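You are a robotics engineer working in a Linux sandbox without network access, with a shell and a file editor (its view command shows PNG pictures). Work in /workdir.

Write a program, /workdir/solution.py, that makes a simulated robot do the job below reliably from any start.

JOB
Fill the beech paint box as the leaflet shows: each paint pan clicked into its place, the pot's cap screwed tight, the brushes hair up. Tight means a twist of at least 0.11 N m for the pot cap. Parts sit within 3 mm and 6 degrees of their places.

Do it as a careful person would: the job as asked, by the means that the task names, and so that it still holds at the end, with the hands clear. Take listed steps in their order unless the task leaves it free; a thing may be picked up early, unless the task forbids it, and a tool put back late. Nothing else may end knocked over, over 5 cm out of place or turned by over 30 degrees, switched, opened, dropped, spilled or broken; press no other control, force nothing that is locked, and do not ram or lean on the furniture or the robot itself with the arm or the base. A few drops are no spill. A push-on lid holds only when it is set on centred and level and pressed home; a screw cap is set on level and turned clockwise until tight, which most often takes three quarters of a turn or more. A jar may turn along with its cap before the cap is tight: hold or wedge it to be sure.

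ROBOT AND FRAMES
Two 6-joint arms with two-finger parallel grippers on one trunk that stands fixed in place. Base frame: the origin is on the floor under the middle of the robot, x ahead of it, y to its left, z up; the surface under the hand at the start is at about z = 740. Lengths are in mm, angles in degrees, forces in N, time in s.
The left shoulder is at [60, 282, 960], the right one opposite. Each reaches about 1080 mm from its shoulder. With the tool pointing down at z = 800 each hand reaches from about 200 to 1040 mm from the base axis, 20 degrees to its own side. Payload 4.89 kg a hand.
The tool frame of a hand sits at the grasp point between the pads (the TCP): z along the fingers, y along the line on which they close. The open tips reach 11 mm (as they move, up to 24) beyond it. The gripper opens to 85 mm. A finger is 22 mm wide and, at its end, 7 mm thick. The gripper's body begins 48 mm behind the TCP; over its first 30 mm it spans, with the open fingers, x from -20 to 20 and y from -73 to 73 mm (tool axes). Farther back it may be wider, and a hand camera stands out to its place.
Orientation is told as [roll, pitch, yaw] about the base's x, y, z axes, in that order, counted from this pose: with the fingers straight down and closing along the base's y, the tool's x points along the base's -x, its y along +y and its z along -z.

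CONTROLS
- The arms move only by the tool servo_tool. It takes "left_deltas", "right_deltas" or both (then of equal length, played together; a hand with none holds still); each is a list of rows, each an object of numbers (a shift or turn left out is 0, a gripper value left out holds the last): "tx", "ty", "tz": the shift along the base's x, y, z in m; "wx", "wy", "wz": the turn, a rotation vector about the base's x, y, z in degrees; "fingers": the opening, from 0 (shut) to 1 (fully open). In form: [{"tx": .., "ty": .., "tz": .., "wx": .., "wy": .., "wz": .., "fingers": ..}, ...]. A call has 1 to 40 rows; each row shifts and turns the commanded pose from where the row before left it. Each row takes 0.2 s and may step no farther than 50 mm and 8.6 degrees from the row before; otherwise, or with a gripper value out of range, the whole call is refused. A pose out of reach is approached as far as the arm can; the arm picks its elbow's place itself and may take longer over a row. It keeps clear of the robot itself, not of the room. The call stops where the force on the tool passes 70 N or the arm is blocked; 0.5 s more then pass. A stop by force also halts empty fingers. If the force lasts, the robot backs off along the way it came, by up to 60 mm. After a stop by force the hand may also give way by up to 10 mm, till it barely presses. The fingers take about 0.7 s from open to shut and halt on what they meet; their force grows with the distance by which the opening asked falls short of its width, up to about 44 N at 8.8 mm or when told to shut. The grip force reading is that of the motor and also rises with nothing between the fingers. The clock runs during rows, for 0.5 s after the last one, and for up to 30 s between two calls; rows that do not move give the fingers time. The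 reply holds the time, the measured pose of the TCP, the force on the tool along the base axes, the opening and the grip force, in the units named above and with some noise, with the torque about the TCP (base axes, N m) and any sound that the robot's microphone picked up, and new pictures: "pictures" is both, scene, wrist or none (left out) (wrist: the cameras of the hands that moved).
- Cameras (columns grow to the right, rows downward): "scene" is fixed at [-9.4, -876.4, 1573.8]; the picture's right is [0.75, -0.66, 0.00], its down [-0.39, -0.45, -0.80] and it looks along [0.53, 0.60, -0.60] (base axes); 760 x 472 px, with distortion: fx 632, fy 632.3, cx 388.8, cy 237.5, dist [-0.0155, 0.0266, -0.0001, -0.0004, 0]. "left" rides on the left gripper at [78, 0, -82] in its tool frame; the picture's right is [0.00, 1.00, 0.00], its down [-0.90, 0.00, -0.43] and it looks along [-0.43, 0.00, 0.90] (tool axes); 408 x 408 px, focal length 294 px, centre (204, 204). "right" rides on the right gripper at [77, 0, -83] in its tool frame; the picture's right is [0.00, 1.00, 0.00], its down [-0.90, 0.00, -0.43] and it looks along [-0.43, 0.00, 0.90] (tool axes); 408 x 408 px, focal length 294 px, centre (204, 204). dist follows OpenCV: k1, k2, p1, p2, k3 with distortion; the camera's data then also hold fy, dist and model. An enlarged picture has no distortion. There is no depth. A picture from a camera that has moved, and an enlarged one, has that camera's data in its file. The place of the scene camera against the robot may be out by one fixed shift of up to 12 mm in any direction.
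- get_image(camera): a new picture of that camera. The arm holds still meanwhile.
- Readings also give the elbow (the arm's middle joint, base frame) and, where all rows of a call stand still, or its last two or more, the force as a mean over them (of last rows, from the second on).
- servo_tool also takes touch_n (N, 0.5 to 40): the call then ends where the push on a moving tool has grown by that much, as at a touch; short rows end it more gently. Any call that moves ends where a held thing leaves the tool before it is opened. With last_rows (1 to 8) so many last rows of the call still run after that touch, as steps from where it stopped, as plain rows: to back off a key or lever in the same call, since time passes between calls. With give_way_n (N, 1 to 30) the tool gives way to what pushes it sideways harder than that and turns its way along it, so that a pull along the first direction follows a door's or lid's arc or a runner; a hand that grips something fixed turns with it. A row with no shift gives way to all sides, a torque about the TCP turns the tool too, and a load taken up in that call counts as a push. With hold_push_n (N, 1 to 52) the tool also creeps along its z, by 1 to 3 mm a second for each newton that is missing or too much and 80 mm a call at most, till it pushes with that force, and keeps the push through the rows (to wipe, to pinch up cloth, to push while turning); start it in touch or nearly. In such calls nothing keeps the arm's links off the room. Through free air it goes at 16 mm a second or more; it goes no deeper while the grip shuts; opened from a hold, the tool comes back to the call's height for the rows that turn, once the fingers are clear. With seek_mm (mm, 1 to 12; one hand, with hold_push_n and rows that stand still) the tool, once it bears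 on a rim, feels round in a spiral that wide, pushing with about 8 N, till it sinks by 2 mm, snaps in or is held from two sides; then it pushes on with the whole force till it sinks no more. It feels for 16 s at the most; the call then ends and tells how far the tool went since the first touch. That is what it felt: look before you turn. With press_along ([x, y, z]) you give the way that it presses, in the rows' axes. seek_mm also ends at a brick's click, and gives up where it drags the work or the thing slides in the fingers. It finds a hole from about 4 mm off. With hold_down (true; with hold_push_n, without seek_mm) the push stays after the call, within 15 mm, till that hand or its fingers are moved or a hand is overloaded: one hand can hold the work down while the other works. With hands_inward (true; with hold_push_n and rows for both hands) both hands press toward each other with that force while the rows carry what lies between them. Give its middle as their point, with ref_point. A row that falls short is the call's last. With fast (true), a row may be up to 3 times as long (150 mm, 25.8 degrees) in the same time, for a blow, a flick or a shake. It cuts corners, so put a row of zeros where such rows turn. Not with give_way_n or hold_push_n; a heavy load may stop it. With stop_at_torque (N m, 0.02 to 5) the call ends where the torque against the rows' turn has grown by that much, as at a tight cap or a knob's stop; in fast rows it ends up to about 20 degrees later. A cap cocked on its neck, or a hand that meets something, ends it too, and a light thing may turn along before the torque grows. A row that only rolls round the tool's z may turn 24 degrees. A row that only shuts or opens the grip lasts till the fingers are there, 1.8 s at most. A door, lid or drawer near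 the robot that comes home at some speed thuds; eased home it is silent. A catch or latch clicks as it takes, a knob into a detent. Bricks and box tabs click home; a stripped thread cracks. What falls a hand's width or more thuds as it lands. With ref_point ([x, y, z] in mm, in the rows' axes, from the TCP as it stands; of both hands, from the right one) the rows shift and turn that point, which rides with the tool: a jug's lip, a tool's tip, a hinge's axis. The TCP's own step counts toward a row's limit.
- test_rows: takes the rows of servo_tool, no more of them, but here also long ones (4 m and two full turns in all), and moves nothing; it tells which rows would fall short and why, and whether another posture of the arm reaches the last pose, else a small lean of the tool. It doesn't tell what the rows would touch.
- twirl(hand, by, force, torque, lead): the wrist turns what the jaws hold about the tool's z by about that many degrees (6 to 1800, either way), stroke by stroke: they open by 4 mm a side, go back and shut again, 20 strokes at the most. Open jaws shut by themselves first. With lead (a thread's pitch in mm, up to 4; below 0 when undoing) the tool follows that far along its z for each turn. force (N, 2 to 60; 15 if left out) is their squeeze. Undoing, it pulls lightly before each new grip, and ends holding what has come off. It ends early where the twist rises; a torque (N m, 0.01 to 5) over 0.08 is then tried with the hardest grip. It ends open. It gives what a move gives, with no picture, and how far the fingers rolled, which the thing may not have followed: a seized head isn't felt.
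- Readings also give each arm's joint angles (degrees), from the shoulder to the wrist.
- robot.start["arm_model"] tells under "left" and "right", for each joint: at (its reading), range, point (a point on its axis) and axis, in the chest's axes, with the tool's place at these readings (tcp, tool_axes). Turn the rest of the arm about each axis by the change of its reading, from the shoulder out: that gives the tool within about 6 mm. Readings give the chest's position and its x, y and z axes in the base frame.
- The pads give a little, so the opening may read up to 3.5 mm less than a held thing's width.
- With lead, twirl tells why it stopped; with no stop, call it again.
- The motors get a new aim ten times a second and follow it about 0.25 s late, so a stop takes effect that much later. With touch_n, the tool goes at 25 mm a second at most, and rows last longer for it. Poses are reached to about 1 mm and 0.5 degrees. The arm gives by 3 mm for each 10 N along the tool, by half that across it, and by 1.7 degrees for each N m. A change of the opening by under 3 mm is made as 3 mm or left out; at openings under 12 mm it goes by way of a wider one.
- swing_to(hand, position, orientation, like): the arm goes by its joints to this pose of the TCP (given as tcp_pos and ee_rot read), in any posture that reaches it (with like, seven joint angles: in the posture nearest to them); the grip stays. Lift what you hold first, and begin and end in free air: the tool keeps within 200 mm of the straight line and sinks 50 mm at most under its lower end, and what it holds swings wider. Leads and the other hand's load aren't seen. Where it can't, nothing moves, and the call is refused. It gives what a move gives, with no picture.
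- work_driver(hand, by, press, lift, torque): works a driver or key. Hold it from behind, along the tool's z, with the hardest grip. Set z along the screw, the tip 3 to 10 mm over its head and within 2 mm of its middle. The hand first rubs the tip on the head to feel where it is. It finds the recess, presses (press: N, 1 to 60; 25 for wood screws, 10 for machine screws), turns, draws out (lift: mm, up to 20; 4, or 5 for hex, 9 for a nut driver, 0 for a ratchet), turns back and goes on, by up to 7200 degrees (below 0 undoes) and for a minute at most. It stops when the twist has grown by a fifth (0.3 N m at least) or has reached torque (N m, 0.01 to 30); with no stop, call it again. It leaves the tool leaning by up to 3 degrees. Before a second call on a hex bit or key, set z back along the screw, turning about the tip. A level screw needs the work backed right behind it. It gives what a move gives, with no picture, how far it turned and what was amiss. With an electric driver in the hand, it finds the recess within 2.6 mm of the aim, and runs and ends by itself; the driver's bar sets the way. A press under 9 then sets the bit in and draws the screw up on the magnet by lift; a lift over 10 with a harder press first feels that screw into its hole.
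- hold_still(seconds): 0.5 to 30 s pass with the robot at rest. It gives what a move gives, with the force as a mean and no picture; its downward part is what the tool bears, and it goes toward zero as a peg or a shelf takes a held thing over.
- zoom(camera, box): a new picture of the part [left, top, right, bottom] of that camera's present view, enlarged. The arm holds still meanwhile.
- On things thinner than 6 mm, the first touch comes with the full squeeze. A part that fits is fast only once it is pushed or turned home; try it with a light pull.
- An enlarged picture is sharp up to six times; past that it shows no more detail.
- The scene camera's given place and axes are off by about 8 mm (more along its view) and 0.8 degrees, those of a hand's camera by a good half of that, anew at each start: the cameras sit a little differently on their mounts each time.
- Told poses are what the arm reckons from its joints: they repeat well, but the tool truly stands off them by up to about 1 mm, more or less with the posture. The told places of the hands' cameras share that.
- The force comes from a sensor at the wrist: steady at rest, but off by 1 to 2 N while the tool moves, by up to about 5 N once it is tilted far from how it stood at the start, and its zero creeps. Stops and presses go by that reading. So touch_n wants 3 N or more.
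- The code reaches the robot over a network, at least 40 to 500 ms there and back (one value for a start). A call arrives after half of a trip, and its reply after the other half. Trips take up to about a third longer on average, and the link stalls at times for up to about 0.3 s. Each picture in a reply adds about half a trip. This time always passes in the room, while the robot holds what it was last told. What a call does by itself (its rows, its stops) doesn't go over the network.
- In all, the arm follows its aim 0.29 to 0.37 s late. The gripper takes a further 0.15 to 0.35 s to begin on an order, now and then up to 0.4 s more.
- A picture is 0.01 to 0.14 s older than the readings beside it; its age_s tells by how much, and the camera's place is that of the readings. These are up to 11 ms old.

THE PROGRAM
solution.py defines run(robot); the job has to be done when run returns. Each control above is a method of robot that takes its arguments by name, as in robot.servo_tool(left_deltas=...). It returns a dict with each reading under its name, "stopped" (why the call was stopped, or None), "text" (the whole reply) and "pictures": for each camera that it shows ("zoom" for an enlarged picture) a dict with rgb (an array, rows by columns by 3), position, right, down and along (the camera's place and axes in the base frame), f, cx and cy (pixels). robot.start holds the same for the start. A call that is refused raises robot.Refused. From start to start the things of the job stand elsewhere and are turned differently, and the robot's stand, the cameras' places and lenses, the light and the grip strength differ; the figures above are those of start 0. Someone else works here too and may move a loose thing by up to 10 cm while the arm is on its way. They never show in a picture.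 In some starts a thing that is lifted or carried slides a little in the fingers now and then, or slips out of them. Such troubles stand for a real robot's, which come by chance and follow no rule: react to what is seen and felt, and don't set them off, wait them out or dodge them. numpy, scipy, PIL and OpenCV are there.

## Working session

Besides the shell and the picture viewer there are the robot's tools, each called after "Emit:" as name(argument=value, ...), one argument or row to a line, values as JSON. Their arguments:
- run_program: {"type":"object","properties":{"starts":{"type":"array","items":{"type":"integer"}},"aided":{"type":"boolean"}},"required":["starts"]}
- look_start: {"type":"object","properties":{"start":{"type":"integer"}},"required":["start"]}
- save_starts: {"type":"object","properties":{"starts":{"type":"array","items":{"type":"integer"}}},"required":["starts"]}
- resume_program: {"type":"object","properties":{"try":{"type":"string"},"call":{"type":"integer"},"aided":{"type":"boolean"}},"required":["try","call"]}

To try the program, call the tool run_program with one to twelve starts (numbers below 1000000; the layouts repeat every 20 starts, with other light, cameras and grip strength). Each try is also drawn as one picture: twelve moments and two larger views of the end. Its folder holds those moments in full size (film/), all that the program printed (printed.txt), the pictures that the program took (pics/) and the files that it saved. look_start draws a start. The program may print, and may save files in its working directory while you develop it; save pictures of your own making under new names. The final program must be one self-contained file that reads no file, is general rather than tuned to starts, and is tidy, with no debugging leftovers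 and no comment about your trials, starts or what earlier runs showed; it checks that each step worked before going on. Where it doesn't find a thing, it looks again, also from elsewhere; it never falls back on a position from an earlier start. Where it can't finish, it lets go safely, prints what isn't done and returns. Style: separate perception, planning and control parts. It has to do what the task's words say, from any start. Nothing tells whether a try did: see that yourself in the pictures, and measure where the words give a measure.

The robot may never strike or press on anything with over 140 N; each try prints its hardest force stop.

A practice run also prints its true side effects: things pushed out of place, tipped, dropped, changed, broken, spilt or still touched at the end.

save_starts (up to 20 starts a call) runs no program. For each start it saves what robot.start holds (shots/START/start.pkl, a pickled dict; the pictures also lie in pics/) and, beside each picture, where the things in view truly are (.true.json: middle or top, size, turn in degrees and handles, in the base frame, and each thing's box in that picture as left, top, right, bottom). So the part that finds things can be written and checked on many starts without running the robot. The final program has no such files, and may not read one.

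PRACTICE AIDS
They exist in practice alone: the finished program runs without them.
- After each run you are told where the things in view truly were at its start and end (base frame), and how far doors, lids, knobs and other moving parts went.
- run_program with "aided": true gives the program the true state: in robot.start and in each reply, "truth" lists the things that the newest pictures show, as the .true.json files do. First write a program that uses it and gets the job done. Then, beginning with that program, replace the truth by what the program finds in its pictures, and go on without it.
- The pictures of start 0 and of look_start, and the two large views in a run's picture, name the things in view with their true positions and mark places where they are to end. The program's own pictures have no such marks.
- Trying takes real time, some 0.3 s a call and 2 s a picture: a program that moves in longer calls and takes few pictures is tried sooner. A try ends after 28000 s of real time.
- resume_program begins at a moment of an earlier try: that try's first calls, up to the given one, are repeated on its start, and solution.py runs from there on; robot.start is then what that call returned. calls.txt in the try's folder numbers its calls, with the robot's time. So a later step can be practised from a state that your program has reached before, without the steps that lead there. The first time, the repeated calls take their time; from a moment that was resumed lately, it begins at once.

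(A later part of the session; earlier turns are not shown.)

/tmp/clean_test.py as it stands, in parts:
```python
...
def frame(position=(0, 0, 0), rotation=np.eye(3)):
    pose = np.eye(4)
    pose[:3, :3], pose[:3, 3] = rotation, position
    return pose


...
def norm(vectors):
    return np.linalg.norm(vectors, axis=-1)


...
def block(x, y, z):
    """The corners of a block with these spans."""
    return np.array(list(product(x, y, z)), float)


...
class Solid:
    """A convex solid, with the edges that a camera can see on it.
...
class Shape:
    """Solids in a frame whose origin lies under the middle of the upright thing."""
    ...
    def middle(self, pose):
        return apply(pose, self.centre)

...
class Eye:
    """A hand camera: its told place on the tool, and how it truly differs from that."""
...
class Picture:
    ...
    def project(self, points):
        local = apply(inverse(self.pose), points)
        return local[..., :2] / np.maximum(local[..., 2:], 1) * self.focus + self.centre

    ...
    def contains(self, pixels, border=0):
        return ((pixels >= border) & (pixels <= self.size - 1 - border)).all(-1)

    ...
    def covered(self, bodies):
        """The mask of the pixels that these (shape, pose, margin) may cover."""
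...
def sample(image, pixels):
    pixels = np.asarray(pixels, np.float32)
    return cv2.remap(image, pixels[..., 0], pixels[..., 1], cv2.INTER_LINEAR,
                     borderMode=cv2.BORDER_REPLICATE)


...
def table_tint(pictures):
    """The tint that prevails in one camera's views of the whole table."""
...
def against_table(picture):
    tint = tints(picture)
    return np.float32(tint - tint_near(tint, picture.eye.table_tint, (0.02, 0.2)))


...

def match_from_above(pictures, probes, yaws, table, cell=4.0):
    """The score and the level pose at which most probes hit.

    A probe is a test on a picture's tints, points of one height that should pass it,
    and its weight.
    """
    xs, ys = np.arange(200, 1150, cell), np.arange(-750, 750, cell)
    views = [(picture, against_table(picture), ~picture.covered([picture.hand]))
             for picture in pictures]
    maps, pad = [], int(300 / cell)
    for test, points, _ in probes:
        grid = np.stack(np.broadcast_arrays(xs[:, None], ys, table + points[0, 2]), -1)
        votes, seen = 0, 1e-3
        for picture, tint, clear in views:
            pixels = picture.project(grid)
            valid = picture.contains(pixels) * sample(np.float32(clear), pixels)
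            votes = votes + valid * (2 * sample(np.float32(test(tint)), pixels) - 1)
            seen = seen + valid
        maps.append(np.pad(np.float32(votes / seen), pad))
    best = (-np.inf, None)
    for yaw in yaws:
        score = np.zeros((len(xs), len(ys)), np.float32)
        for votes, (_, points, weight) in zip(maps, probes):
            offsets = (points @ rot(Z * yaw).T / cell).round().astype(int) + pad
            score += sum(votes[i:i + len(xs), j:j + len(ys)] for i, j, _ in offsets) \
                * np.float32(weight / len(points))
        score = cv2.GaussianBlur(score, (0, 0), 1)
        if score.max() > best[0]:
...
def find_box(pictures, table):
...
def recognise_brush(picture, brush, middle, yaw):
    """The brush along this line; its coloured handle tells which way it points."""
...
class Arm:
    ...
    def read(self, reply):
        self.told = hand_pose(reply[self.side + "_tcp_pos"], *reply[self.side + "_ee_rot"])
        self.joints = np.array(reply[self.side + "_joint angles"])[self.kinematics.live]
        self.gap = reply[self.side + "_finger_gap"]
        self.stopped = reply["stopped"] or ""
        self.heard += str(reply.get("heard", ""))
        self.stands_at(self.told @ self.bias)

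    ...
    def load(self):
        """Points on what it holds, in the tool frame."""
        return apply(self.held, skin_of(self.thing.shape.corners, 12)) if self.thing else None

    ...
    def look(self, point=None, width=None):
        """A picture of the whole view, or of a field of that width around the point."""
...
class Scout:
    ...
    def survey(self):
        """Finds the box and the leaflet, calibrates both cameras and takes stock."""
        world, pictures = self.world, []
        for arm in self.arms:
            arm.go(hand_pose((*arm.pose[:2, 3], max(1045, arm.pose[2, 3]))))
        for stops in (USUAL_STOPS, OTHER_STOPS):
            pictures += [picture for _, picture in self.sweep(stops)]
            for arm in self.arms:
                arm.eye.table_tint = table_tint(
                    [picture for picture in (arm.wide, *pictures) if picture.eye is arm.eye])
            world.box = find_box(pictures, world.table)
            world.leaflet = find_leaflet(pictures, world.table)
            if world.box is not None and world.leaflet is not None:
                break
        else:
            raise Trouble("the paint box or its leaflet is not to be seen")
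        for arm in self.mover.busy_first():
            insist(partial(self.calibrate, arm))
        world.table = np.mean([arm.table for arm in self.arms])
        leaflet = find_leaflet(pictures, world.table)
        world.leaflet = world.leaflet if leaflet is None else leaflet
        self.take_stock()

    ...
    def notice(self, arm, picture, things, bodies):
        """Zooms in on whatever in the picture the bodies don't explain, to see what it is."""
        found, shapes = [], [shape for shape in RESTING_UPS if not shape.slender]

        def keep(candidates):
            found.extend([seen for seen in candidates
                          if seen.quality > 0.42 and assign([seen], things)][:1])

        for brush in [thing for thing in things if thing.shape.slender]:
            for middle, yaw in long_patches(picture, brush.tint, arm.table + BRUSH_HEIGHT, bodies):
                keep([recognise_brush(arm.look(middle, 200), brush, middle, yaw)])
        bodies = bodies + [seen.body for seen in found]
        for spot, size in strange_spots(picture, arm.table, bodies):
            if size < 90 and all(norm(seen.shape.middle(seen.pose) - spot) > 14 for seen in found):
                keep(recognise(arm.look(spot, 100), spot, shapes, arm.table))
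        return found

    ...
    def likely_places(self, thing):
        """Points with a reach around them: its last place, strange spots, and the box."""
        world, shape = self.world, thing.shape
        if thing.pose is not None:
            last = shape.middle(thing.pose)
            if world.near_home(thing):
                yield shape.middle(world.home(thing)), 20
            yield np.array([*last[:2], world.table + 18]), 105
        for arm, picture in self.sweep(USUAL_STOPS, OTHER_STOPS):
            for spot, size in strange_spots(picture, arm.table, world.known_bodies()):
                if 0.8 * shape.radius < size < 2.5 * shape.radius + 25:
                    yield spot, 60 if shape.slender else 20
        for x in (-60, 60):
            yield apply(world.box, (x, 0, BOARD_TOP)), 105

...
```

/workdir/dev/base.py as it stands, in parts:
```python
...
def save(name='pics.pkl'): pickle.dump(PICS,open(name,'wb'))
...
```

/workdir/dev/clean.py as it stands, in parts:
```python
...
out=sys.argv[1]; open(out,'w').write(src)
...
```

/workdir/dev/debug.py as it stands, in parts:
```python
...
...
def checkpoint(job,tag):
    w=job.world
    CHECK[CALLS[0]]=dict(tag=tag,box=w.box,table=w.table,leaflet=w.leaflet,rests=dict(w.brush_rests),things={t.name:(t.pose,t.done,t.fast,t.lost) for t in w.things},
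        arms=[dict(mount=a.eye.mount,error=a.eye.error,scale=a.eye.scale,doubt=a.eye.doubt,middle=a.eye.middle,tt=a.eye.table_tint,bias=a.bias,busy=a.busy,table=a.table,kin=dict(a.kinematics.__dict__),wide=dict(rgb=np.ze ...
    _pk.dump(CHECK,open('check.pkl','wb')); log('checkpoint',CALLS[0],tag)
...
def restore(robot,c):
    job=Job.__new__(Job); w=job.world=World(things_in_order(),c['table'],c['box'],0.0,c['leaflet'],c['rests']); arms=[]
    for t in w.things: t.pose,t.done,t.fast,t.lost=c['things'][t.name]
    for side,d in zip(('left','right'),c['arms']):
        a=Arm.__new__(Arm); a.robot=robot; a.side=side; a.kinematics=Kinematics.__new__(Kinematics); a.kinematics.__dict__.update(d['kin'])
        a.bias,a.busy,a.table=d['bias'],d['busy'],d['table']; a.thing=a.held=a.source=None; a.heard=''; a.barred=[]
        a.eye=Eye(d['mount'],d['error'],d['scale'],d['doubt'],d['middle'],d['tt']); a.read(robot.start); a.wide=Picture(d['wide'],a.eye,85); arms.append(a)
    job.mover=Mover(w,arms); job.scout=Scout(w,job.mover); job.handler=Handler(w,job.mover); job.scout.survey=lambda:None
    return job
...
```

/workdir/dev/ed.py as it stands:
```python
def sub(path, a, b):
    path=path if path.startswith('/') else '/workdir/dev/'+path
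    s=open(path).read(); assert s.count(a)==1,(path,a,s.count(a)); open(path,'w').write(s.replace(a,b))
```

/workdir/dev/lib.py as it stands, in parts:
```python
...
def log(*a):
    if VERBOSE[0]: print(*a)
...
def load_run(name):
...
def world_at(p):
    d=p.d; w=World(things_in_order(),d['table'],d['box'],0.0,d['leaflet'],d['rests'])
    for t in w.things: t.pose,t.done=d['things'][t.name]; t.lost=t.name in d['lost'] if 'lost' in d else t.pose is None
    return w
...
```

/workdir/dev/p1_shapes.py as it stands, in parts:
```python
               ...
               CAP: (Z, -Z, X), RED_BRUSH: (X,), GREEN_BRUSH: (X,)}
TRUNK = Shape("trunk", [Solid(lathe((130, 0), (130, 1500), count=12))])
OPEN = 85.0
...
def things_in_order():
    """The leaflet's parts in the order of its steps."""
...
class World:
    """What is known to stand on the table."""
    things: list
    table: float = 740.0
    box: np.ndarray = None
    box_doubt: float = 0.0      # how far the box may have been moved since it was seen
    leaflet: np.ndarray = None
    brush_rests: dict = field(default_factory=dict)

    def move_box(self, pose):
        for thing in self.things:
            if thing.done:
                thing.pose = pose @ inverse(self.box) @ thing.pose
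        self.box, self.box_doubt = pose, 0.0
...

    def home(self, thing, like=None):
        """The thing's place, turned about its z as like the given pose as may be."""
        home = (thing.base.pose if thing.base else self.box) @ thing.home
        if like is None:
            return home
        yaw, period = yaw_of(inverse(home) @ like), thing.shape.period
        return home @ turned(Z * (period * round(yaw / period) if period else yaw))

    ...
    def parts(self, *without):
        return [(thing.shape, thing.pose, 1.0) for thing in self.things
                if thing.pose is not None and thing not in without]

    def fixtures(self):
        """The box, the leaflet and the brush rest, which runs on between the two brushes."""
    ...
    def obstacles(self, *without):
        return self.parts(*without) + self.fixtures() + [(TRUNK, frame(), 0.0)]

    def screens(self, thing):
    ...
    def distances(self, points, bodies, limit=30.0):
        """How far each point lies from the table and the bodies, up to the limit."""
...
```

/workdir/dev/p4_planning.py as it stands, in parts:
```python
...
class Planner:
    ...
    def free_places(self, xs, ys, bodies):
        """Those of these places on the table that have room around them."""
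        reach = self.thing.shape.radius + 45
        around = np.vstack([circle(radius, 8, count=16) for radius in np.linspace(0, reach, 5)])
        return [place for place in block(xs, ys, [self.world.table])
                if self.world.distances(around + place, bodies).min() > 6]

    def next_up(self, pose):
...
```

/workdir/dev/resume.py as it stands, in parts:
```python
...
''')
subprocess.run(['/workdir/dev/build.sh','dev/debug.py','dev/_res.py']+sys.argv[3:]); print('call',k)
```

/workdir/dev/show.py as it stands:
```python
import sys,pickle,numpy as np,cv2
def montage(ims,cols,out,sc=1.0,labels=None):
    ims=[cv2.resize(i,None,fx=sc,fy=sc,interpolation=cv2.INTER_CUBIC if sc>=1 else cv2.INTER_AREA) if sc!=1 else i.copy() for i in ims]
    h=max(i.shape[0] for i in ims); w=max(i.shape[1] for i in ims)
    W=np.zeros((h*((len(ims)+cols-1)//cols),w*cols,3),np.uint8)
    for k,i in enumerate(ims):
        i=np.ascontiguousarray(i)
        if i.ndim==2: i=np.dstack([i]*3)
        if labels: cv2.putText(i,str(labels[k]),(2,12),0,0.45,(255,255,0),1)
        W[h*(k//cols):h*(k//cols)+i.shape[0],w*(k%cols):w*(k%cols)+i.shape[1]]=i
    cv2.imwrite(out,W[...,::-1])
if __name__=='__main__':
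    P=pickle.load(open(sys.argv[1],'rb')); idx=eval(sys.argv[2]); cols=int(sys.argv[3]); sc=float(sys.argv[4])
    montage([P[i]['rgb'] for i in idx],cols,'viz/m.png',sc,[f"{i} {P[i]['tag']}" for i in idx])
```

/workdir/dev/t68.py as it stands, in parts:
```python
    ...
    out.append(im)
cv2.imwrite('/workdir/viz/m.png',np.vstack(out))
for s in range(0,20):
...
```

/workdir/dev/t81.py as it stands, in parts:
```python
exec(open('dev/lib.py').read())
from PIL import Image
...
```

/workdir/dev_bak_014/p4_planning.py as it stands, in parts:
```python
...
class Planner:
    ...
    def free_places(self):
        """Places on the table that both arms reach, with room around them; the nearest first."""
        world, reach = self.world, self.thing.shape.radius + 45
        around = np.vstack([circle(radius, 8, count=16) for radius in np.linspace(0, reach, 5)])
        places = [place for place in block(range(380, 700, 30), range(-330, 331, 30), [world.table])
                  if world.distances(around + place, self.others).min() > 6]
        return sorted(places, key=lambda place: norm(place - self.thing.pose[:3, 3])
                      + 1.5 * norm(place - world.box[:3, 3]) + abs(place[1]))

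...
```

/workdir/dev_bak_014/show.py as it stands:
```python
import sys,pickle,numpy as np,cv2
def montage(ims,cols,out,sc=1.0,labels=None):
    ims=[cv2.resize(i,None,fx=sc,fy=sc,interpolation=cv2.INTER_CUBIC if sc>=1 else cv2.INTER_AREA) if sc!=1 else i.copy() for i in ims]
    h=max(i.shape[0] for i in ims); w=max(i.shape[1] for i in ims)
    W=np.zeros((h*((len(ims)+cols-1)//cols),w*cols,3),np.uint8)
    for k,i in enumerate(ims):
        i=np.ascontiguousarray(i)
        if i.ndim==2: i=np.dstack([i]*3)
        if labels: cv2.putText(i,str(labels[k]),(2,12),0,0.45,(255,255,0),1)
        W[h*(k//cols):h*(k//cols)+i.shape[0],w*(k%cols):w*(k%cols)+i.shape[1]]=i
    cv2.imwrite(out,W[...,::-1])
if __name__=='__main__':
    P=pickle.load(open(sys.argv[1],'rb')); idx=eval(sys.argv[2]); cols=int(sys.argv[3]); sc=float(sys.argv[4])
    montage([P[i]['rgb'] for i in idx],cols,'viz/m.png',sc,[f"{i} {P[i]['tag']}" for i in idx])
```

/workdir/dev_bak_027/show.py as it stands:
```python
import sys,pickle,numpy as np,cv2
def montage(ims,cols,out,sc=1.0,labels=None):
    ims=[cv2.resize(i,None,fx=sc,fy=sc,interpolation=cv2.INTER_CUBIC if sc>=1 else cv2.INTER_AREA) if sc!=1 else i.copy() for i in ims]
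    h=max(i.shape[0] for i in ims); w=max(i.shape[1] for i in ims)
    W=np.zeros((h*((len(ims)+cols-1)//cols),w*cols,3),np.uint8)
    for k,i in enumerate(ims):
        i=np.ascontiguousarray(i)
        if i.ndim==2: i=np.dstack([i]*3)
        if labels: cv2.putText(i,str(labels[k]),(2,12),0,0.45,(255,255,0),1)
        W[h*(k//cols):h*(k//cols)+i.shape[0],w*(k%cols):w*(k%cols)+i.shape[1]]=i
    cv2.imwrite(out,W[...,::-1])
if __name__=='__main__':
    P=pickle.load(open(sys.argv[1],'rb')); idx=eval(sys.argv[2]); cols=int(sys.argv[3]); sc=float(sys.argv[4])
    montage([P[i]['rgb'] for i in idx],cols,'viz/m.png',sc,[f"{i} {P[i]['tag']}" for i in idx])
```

View /workdir/viz/tab_a.png

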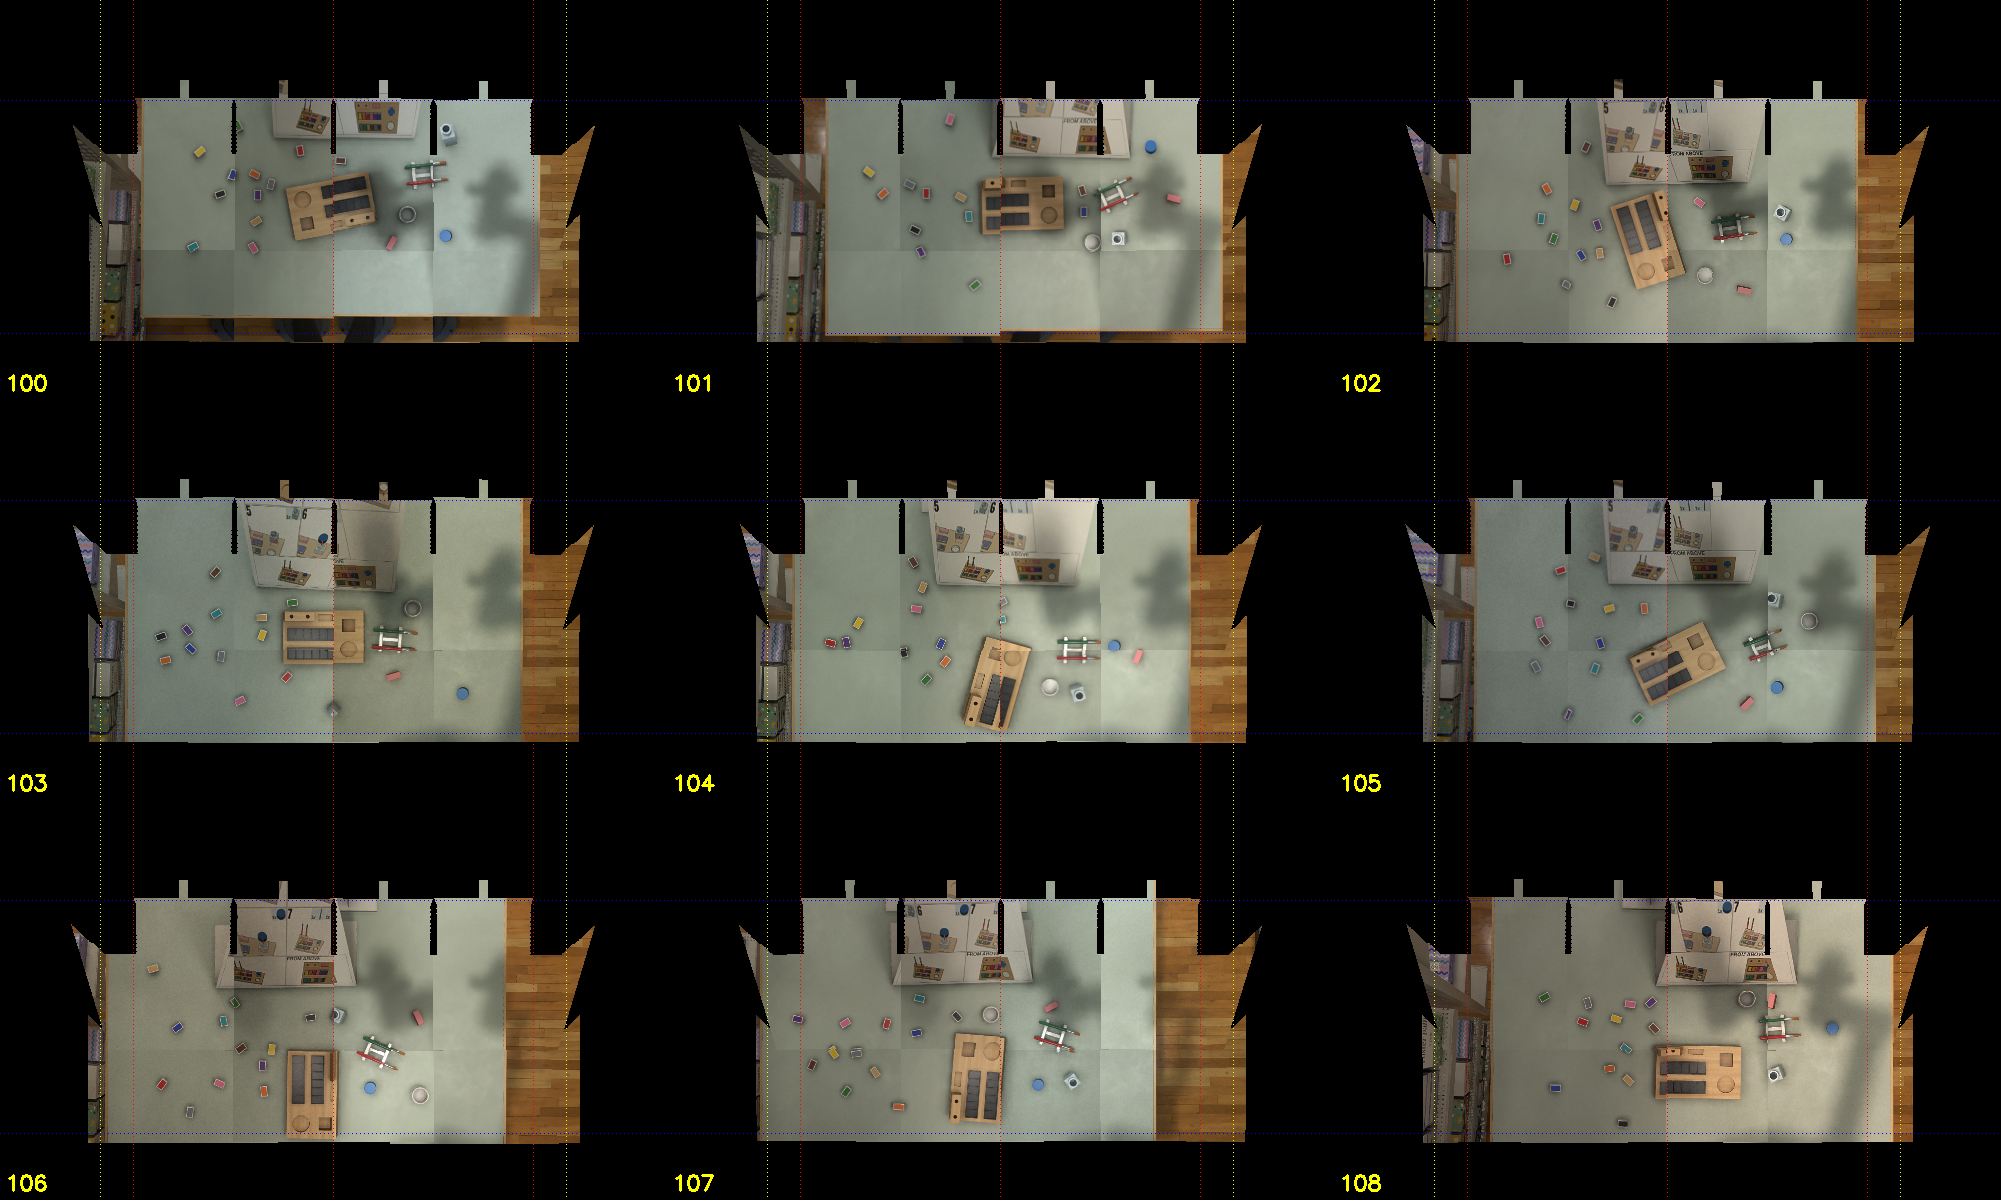

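View /workdir/viz/tab_b.png

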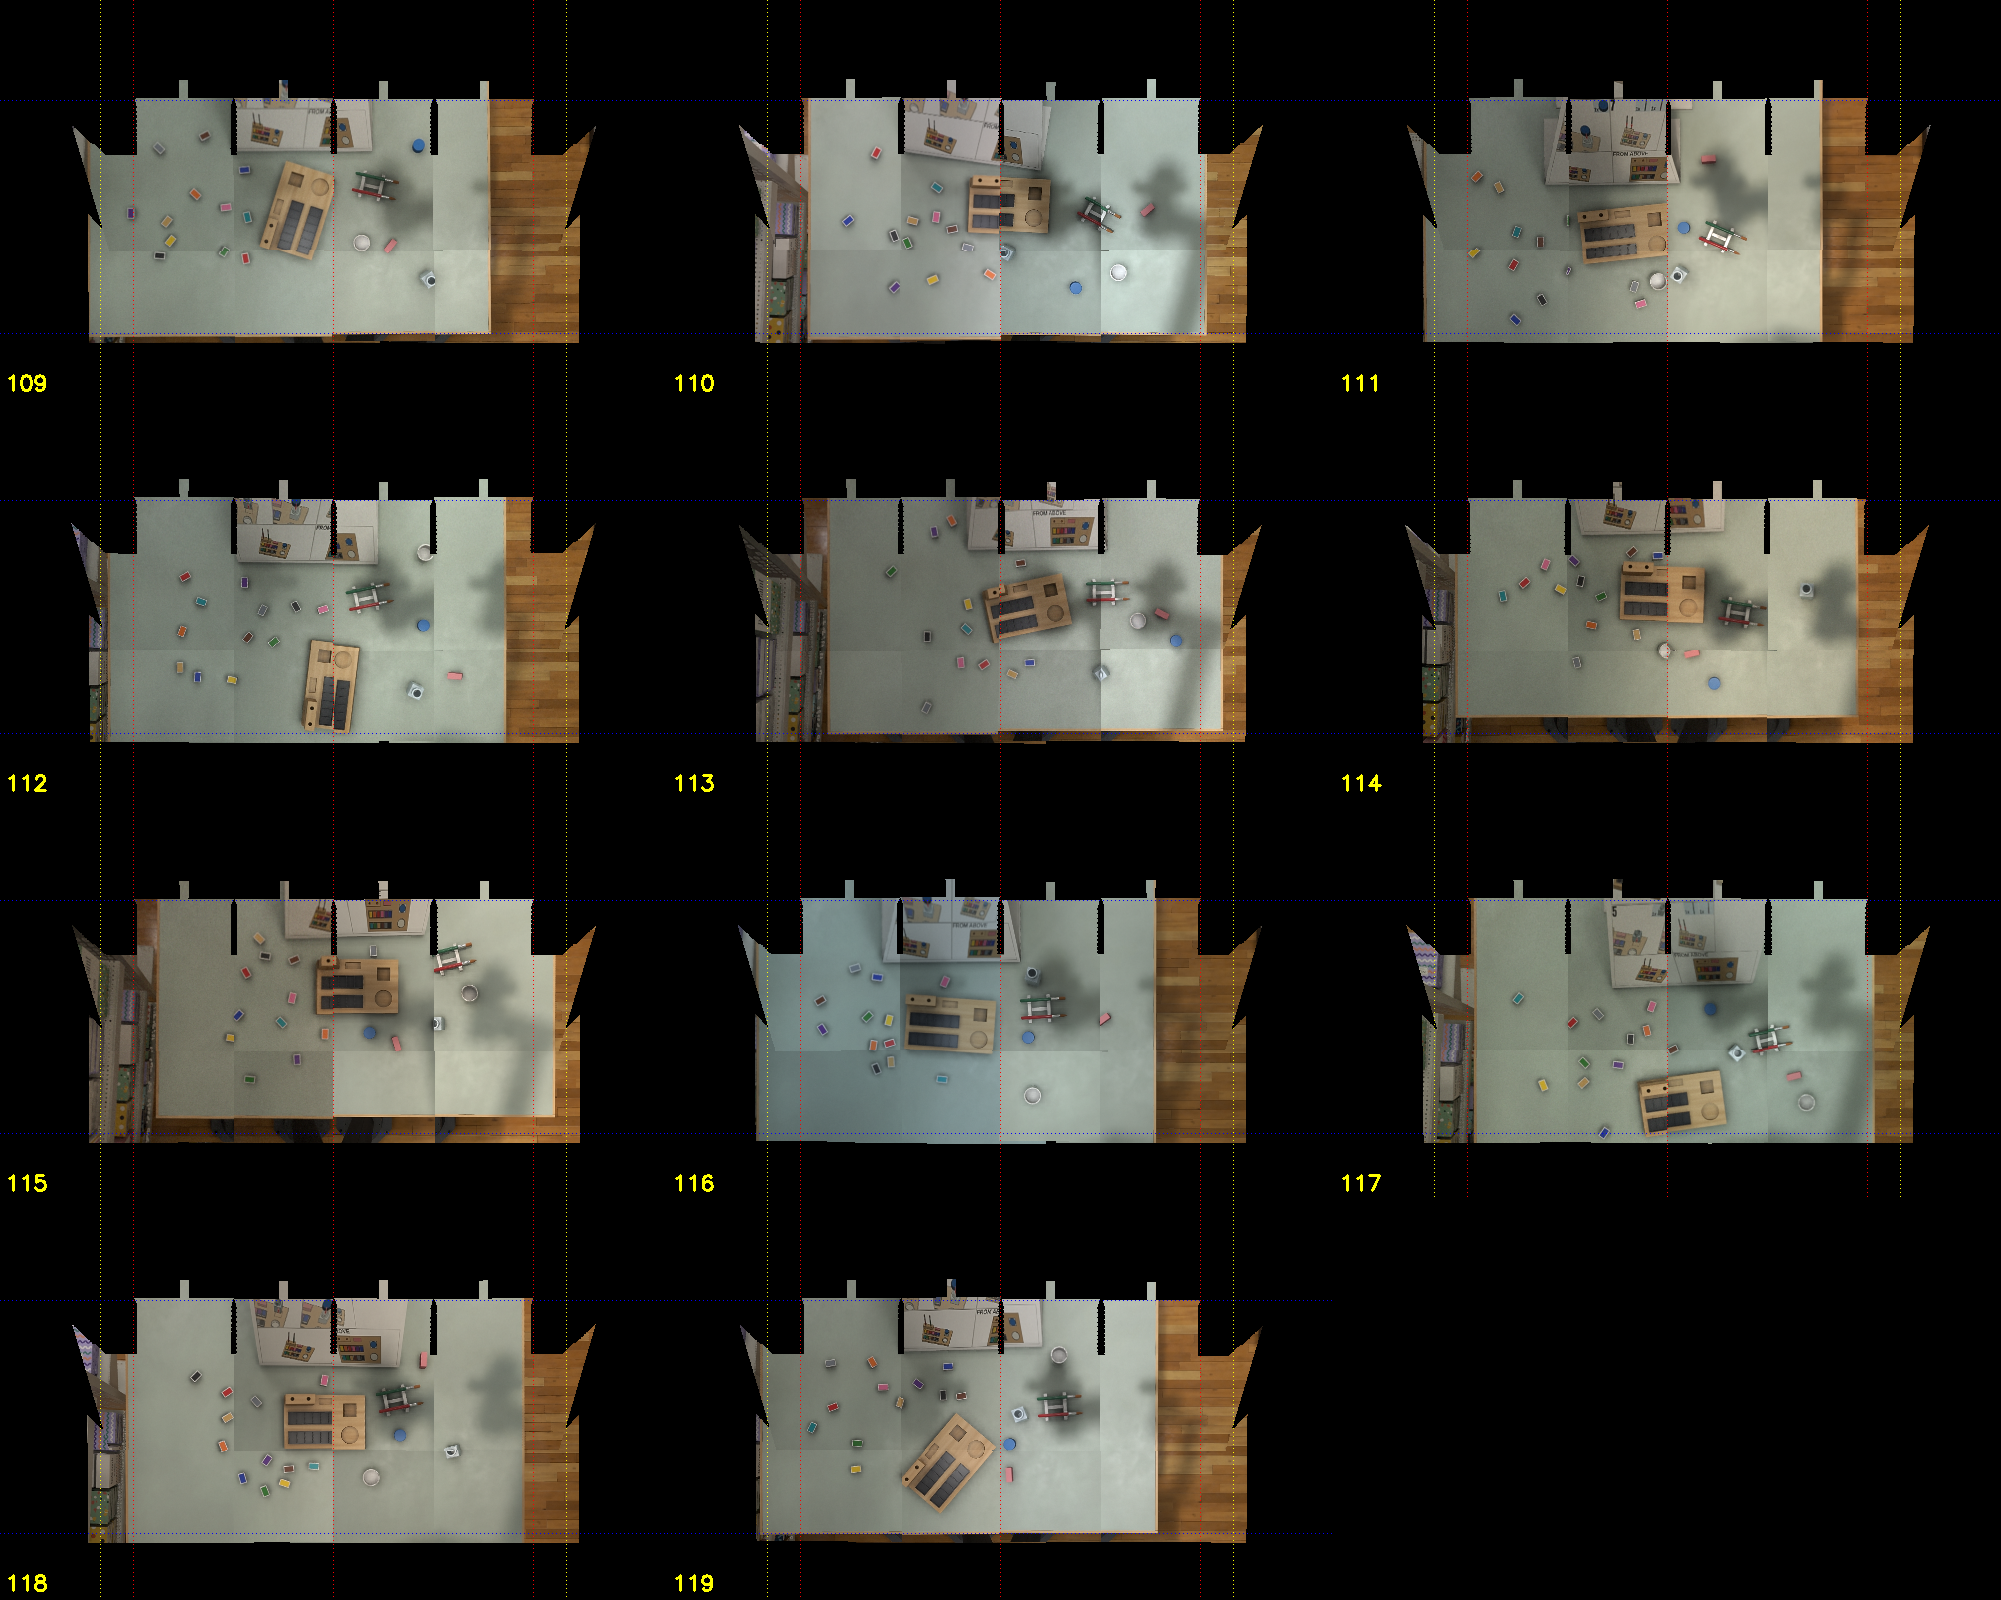

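```bash
cd /workdir; for r in 021_start4 021_start5 021_start6 022_start11; do echo == $r; grep -v judge runs/$r/log.txt | grep -B5 -A7 "drag from" | grep -E "true|drag|plan|locate" | cut -c1-230 | head -24; done
```

```text
== 021_start4
[1335s p295] locate eraser evidence 147 [ 496.28 -216.69  747.98] up [0.01 0.   1.  ]
[1335s p295]    true [495.0, -216.0, 748.0] tilt 0 in box [ 102. -211.    8.] 
[1335s p295]    true [495.0, -216.0, 748.0] tilt 0 in box [ 102. -211.    8.] 
[1335s p295] plan eraser right False [  -0.     -0.     45.9  -166.99  -67.18   -0.  ] 0 [ 465.97 -199.19  747.98]
[1356s p296] drag from [495.9, -216.9, 780.2] [0.1, 0.1, -30.4] F [0.0, 0.7, 2.4] M [-0.02, -0.06, -0.03] gap 0.0 26.1 | stopped in row 13 (right hand): the force on the tool changed by as mu 
[1358s p296] drag to [465.1, -199.5, 780.4] [0.1, 0.2, -30.5] F [-0.7, -0.1, 3.8] M [-0.02, -0.01, -0.05] gap 0.0 20.4 |  
[1369s p299] locate eraser evidence 110 [ 499.61 -216.78  747.63] up [-0.    0.03  1.  ]
[1387s p302] locate eraser evidence 151 [ 499.43 -216.71  748.5 ] up [-0.   -0.02  1.  ]
[1387s p302]    true [499.0, -216.0, 748.0] tilt 0 in box [ 106. -210.    8.] 
[1387s p302]    true [499.0, -216.0, 748.0] tilt 0 in box [ 106. -210.    8.] 
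[1387s p302] plan eraser right False [  0.     0.    45.9  179.29 -15.97   0.  ] 0 [ 465.62 -207.65  748.5 ]
[1408s p303] drag from [499.1, -216.6, 780.5] [-0.3, 0.1, -89.8] F [-0.1, 1.0, 1.2] M [-0.05, 0.01, -0.02] gap 0.0 29.2 | stopped in row 13 (right hand): the force on the tool changed by as mu 
[1411s p303] drag to [464.4, -207.4, 776.2] [-0.2, 0.1, -89.8] F [0.4, 0.3, 0.0] M [0.01, 0.02, -0.02] gap 0.0 28.4 |  
[1422s p306] locate eraser evidence 146 [ 499.13 -216.56  747.74] up [-0.02 -0.    1.  ]
[1439s p309] locate eraser evidence 142 [ 498.85 -216.28  748.33] up [0.01 0.   1.  ]
[1439s p309]    true [498.0, -216.0, 748.0] tilt 0 in box [ 105. -210.    8.] 
[1439s p309]    true [498.0, -216.0, 748.0] tilt 0 in box [ 105. -210.    8.] 
[1439s p309] plan eraser right False [  -0.     -0.     45.9  -168.98   62.02   -0.  ] 0 [ 465.05 -207.22  748.33]
[1459s p310] drag from [498.7, -216.8, 780.2] [-0.1, -0.1, -120.2] F [-0.4, 0.8, 2.3] M [-0.04, -0.05, -0.02] gap 0.0 26.6 | stopped in row 14 (right hand): the force on the tool changed by as mu 
[1462s p310] drag to [464.4, -207.4, 779.3] [-0.1, -0.1, -120.2] F [0.3, 0.4, -0.4] M [-0.04, 0.06, -0.04] gap 0.0 28.9 |  
[1472s p313] locate eraser evidence 134 [ 498.04 -215.75  748.27] up [0.01 0.01 1.  ]
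[1486s p316] locate eraser evidence 144 [ 497.71 -215.34  748.58] up [0.01 0.   1.  ]
[1486s p316]    true [497.0, -215.0, 748.0] tilt 0 in box [ 104. -209.    8.] 
[1486s p316]    true [497.0, -215.0, 748.0] tilt 0 in box [ 104. -209.    8.] 
== 021_start5
[2075s p512] locate red brush evidence 191 [ 547.63 -298.21  756.17] up [ 1.   -0.05 -0.01]
[2075s p512]    true [548.0, -298.0, 756.0] tilt 90 in box [262. -85.  16.] 
[2075s p512]    true [548.0, -298.0, 756.0] tilt 90 in box [262. -85.  16.] 
[2075s p512] plan red brush right False [ 34.25   0.    65.5  -16.21 -88.94  16.21] 0 [ 513.82 -307.26  756.17]
[2092s p513] drag from [548.5, -298.2, 784.0] [-0.1, -0.3, 90.2] F [0.2, -0.1, 1.4] M [0.03, 0.04, 0.02] gap 0.0 30.2 | stopped in row 14 (right hand): the force on the tool changed by as mu 
[2095s p513] drag to [514.4, -307.5, 778.1] [-0.1, -0.3, 90.2] F [0.9, 0.4, -0.2] M [-0.03, 0.13, 0.0] gap 0.0 30.3 |  
[2104s p516] locate red brush evidence 331 [ 546.75 -298.5   755.73] up [ 1.    0.04 -0.01]
[2124s p519] locate red brush evidence 232 [ 547.   -298.39  755.99] up [ 1.   -0.03 -0.01]
[2124s p519]    true [547.0, -298.0, 756.0] tilt 90 in box [262. -86.  16.] 
[2124s p519]    true [547.0, -298.0, 756.0] tilt 90 in box [262. -86.  16.] 
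[2124s p519] plan red brush right False [ 34.25   0.    65.5  -83.1  -59.17  83.1 ] 0 [ 513.19 -307.44  755.99]
[2144s p520] drag from [546.7, -299.2, 784.0] [0.1, 0.3, 0.1] F [0.3, 0.0, 0.8] M [0.0, 0.05, 0.02] gap 0.0 22.4 | stopped in row 14 (right hand): the force on the tool changed by as mu 
[2146s p520] drag to [512.6, -308.6, 782.8] [0.2, 0.3, 0.1] F [0.5, 0.2, -0.3] M [0.01, 0.06, 0.0] gap 0.0 23.1 |  
[2156s p523] locate red brush evidence 333 [ 529.71 -303.28  756.19] up [ 1.    0.01 -0.01]
[2177s p526] locate red brush evidence 221 [ 529.96 -303.84  755.53] up [ 1.    0.02 -0.01]
[2177s p526]    true [530.0, -303.0, 756.0] tilt 90 in box [ 259. -104.   16.] 
[2177s p526]    true [530.0, -303.0, 756.0] tilt 90 in box [ 259. -104.   16.] 
[2177s p526] plan red brush right True [  24.2     0.     64.33   -0.   -117.     -0.  ] 9 [523.85  94.2  829.4 ]
[2231s p537] locate red brush evidence 224 [496.93 -27.44 764.56] up [ 1.    0.02 -0.01]
[2231s p537]    true [497.0, -27.0, 764.0] tilt 90 in box [ -5. -16.  24.] 
[2231s p537]    true [497.0, -27.0, 764.0] tilt 90 in box [ -5. -16.  24.] 
[2231s p537] plan red brush right False [ 34.25   0.    65.5  -40.12 -83.36  40.12] 0 [479.43   2.87 764.56]
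[2248s p538] drag from [498.4, -27.0, 795.1] [0.3, 0.2, 59.9] F [-0.5, -0.1, 1.2] M [-0.01, 0.0, 0.02] gap 0.0 28.5 | stopped in row 13 (right hand): the force on the tool changed by as mu 
[2251s p538] drag to [480.7, 3.3, 792.6] [0.2, 0.2, 59.9] F [1.9, -2.1, 3.8] M [-0.08, 0.02, 0.03] gap 0.0 28.5 |  
== 021_start6
[2317s p639] locate red brush evidence 220 [572.8  -56.29 744.8 ] up [ 0.78 -0.63 -0.01]
[2317s p639]    true [572.0, -56.0, 744.0] tilt 90 in box [-85.  98.   4.] 
[2317s p639]    true [572.0, -56.0, 744.0] tilt 90 in box [-85.  98.   4.] 
[2317s p639] plan red brush right False [ 34.25   0.    65.5  -14.89 -89.1   14.89] 0 [607.8  -56.29 744.8 ]
[2336s p640] drag from [572.9, -56.2, 772.3] [-0.3, 0.0, -0.2] F [1.1, -1.9, 1.4] M [0.27, 0.15, -0.04] gap 0.0 34.8 | stopped in row 14 (right hand): the force on the tool changed by as mu 
[2338s p640] drag to [608.3, -57.7, 772.4] [-0.3, 0.0, -0.2] F [-0.1, -2.3, 2.0] M [0.27, 0.17, -0.03] gap 0.0 35.3 |  
[2349s p643] locate red brush evidence 304 [593.75 -54.52 743.53] up [ 0.75 -0.66 -0.01]
[2370s p646] locate red brush evidence 181 [594.46 -54.68 744.91] up [1.   0.07 0.  ]
[2370s p646]    true [593.0, -54.0, 744.0] tilt 90 in box [-106.   95.    4.] 
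[2370s p646]    true [593.0, -54.0, 744.0] tilt 90 in box [-106.   95.    4.] 
[2370s p646] plan red brush right False [ 23.98   0.    13.24   0.   -55.    -0.  ] 9 [ 380.   -150.    744.28]
[2487s p674] locate green brush evidence 202 [576.27 -56.21 744.65] up [ 0.81 -0.58 -0.01]
[2487s p674]    true [575.0, -56.0, 744.0] tilt 90 in box [-88.  98.   4.] 
[2487s p674]    true [575.0, -56.0, 744.0] tilt 90 in box [-88.  98.   4.] 
[2487s p674] plan green brush right False [ 31.05  -3.79  52.77  32.46 -57.98 -70.95] 0 [611.27 -56.21 744.65]
[2509s p675] drag from [589.4, -55.7, 771.3] [30.1, 0.0, 89.6] F [-0.1, -1.5, 2.0] M [0.2, 0.1, -0.11] gap 0.0 32.1 | stopped in row 13 (right hand): the force on the tool changed by as mu 
[2512s p675] drag to [620.1, -54.6, 770.9] [30.6, 0.0, 89.8] F [-7.3, -2.9, 14.4] M [0.2, 0.34, -0.09] gap 0.0 31.6 |  
[2521s p678] locate green brush evidence 235 [606.17 -53.36 744.13] up [ 0.78  0.62 -0.  ]
[2543s p681] locate green brush evidence 106 [606.17 -53.11 743.58] up [ 0.85 -0.53 -0.02]
[2543s p681]    true [605.0, -53.0, 744.0] tilt 90 in box [-118.   94.    4.] 
[2543s p681]    true [605.0, -53.0, 744.0] tilt 90 in box [-118.   94.    4.] 
[2543s p681] plan green brush right False [ 24.26   0.    25.19   0.   -72.    -0.  ] 9 [ 380.   -150.    744.28]
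== 022_start11
[535s p195] plan eraser right False [   0.01    0.     45.91   39.09 -175.69    0.  ] 0 [ 852.95 -127.58  748.2 ]
[557s p196] drag from [817.7, -127.7, 779.8] [-0.1, 0.0, 119.8] F [0.5, 0.0, 0.7] M [-0.01, 0.03, 0.02] gap 0.0 23.3 | stopped in row 13 (right hand): the force on the tool changed by as mu 
[560s p196] drag to [851.7, -125.6, 778.3] [0.0, -0.1, 119.8] F [0.7, 0.1, -0.1] M [-0.01, 0.08, 0.01] gap 0.0 18.2 |  
[569s p199] locate eraser evidence 130 [ 824.99 -128.38  746.21] up [ 0.01  0.04 -1.  ]
[587s p202] locate eraser evidence 109 [ 824.45 -127.85  748.79] up [ 0.   -0.02  1.  ]
[587s p202]    true [824.0, -128.0, 748.0] tilt 0 in box [272. 144.   8.] 
[587s p202]    true [824.0, -128.0, 748.0] tilt 0 in box [272. 144.   8.] 
[587s p202] plan eraser right False [ -0.     0.    45.9  159.53  83.36  -0.  ] 0 [ 859.45 -127.85  748.79]
[607s p203] drag from [824.2, -129.2, 779.8] [0.3, 0.1, -30.0] F [0.7, -0.3, 0.9] M [0.04, 0.05, 0.01] gap 0.0 25.3 | stopped in row 14 (right hand): the force on the tool changed by as mu 
[610s p203] drag to [860.2, -128.7, 777.4] [0.3, 0.1, -30.0] F [0.4, 0.0, 0.2] M [-0.01, 0.04, 0.01] gap 0.0 25.0 |  
[620s p206] locate eraser evidence 118 [ 825.13 -128.49  746.55] up [ 0.01  0.03 -1.  ]
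[637s p209] locate eraser evidence 98 [ 825.69 -128.09  746.97] up [ 0.02  0.02 -1.  ]
[637s p209]    true [825.0, -128.0, 748.0] tilt 0 in box [272. 145.   8.] 
[637s p209]    true [825.0, -128.0, 748.0] tilt 0 in box [272. 145.   8.] 
[637s p209] plan eraser right False [  18.96    0.    -13.79   68.88   -0.   -166.3 ] 18 [470.  150.  762.6]
```

```bash
cd /workdir; cat > dev/t82.py <<'EOF'
exec(open('dev/lib.py').read())
from PIL import Image
D,P=load_run(sys.argv[1]); ims=[]
for i in eval(sys.argv[2]):
    p=P[i]; im=cv2.resize(p.rgb.astype(np.uint8),(400,400)); cv2.putText(im,str(i),(5,20),0,.6,(255,255,0),2); ims.append(im)
while len(ims)%4: ims.append(0*ims[0])
Image.fromarray(np.vstack([np.hstack(ims[i:i+4]) for i in range(0,len(ims),4)])).save('viz/m.png')
EOF
python3 dev/t82.py 028_start60 "[127,138,140,142,145,147,148,149]"
```

```text
(no output)
```

View /workdir/viz/m.png

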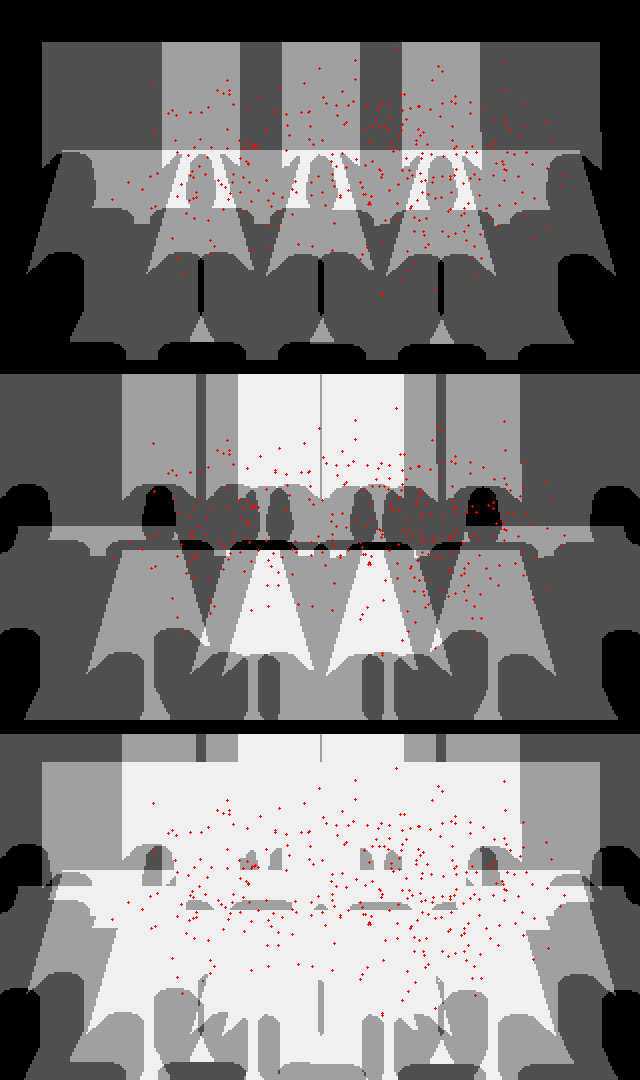

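```bash
cd /workdir; cat > dev/e.py <<'EOF'
from ed import sub
sub('p1_shapes.py','''TRUNK = Shape(''','''SHELF = Shape("shelf, from the table's left edge", [Solid(block((0, 1100), (140, 500), (0, 2000)))])
TRUNK = Shape(''')
sub('p1_shapes.py','''    table: float = 740.0
''','''    table: float = 740.0
    sides: tuple = (-500.0, 500.0)  # the y of the table's right and left edge
''')
sub('p1_shapes.py','''    def home(self, thing, like=None):''','''    def on_table(self, point, margin=0.0):
        return self.sides[0] + margin < point[1] < self.sides[1] - margin

    def home(self, thing, like=None):''')
sub('p1_shapes.py','''        return self.parts(*without) + self.fixtures() + [(TRUNK, frame(), 0.0)]
''','''        room = [(TRUNK, frame(), 0.0), (SHELF, frame(Y * self.sides[1]), 0.0)]
        return self.parts(*without) + self.fixtures() + room
''')
sub('p3_scene.py','''def match_from_above(pictures, probes, yaws, table, cell=4.0):''','''def votes_at(pictures, test, grid):
    """For each point of the grid, how the pictures' tints pass the test: from -1 to 1."""
    votes, seen = 0, 1e-3
    for picture in pictures:
        pixels, clear = picture.project(grid), ~picture.covered([picture.hand])
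        valid = picture.contains(pixels) * sample(np.float32(clear), pixels)
        votes = votes + valid * (2 * sample(np.float32(test(against_table(picture))), pixels) - 1)
        seen = seen + valid
    return np.float32(votes / seen)


def find_sides(pictures, table):
    """How far the table is seen to reach to the right and to the left."""
    sides = []
    for ys in np.outer((-1, 1), np.arange(300, 800, 4.0)):
        grid = block(np.arange(380, 780, 8), ys, [table]).reshape(-1, len(ys), 3)
        bare = votes_at(pictures, bare_table, grid).mean(0) - 0.1
        sides.append(ys[np.cumsum(bare).argmax()])
    return tuple(sides)


def match_from_above(pictures, probes, yaws, table, cell=4.0):''')
sub('p3_scene.py','''    views = [(picture, against_table(picture), ~picture.covered([picture.hand]))
             for picture in pictures]
''','')
sub('p3_scene.py','''        votes, seen = 0, 1e-3
        for picture, tint, clear in views:
            pixels = picture.project(grid)
            valid = picture.contains(pixels) * sample(np.float32(clear), pixels)
            votes = votes + valid * (2 * sample(np.float32(test(tint)), pixels) - 1)
            seen = seen + valid
        maps.append(np.pad(np.float32(votes / seen), pad))
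''','''        maps.append(np.pad(votes_at(pictures, test, grid), pad))
''')
sub('p4_planning.py','''        reach = self.thing.shape.radius + 45
''','''        world, reach = self.world, self.thing.shape.radius + 45
''')
sub('p4_planning.py','''        return [place for place in block(xs, ys, [self.world.table])
                if self.world.distances(around + place, bodies).min() > 6]
''','''        return [place for place in block(xs, ys, [world.table]) if world.on_table(place, reach)
                and world.distances(around + place, bodies).min() > 6]
''')
sub('p5_control.py','''        """Finds the box and the leaflet, calibrates both cameras and takes stock."""''','''        """Finds the table's sides, the box and the leaflet, calibrates and takes stock."""''')
sub('p5_control.py','''            world.box = find_box(pictures, world.table)
            world.leaflet''','''            world.sides = find_sides(pictures, world.table)
            log('sides', world.sides)
            world.box = find_box(pictures, world.table)
            world.leaflet''')
sub('p5_control.py','''                keep([recognise_brush(arm.look(middle, 200), brush, middle, yaw)])
''','''                if self.world.on_table(middle):
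                    keep([recognise_brush(arm.look(middle, 200), brush, middle, yaw)])
''')
sub('p5_control.py','''            if size < 90 and all(norm(seen.shape.middle(seen.pose) - spot) > 14 for seen in found):
''','''            new = all(norm(seen.shape.middle(seen.pose) - spot) > 14 for seen in found)
            if new and size < 90 and self.world.on_table(spot):
''')
sub('p5_control.py','''                if 0.8 * shape.radius < size < 2.5 * shape.radius + 25:''','''                if world.on_table(spot) and 0.8 * shape.radius < size < 2.5 * shape.radius + 25:''')
sub('debug.py',"w=job.world=World(things_in_order(),c['table'],c['box'],0.0,c['leaflet'],c['rests'])","w=job.world=World(things_in_order(),c['table'],c.get('sides',(-600,560)),c['box'],0.0,c['leaflet'],c['rests'])")
sub('debug.py',"dict(tag=tag,box=w.box,","dict(tag=tag,sides=w.sides,box=w.box,")
sub('lib.py',"w=World(things_in_order(),d['table'],d['box']","w=World(things_in_order(),d['table'],(-700,730),d['box']")
EOF
(cd dev && python3 e.py) && python3 dev/clean.py /tmp/clean_test.py
cat > dev/t83.py <<'EOF'
exec(open('dev/lib.py').read())
from PIL import Image
M=frame((78,0,-82),Rotation.from_matrix(np.array([[0,1,0],[-.9,0,-.43],[-.43,0,.9]]).T).as_matrix())
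def pics(run,n):
    fs=sorted(glob.glob(f'/workdir/runs/{run}/pics/*_zoom.png'),key=lambda x:int(x.split('/')[-1].split('_')[0]))[:n]; eyes=[Eye(M),Eye(M)]; out=[]
    for f in fs:
        d=json.load(open(f[:-4]+'.json')); d['rgb']=np.array(Image.open(f).convert('RGB')); out.append(Picture(d,eyes[d['position'][1]>0],85))
    for e in eyes: e.table_tint=table_tint([p for p in out if p.eye is e])
    return out
S={}
for run in sorted(glob.glob('runs/02[4567]_start*')):
    s=int(run.split('start')[1]); P=pics(run[5:],8)
    if len(P)==8: S.setdefault(s%20,[]).append(tuple(int(v) for v in find_sides(P,740)))
for k in sorted(S): print(k,S[k])
pickle.dump({k:v[-1] for k,v in S.items()},open('dev/sides.pkl','wb'))
EOF
python3 dev/t83.py; grep -nE "^[0-9]+ 38[0-9]\.[0-9] s" runs/028_start60/calls.txt
```

```text
2531 lines
0 [(-608, 568)]
1 [(-664, 524), (-656, 516)]
2 [(-556, 620), (-560, 624)]
3 [(-556, 620), (-556, 616)]
4 [(-560, 616)]
5 [(-608, 568), (-616, 572)]
6 [(-512, 660), (-512, 660), (-508, 672), (-508, 676)]
7 [(-460, 724), (-456, 712)]
8 [(-656, 520), (-656, 520), (-668, 520)]
9 [(-456, 716), (-460, 724), (-460, 728)]
10 [(-604, 568), (-608, 568)]
11 [(-464, 716), (-456, 720)]
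12 [(-512, 668), (-508, 668)]
13 [(-660, 512), (-656, 508)]
14 [(-564, 612), (-560, 628)]
15 [(-660, 516), (-656, 524)]
16 [(-464, 716), (-456, 724)]
17 [(-612, 564), (-612, 572)]
18 [(-564, 616)]
19 [(-460, 712)]
256:256 380.4 s servo_tool
257:257 381.7 s servo_tool
258:258 383.3 s servo_tool
259:259 385.0 s servo_tool
260:260 385.1 s zoom
261:261 385.3 s zoom
262:262 385.4 s zoom
263:263 387.4 s servo_tool
264:264 387.5 s zoom
265:265 389.6 s servo_tool
266:266 389.7 s zoom
```

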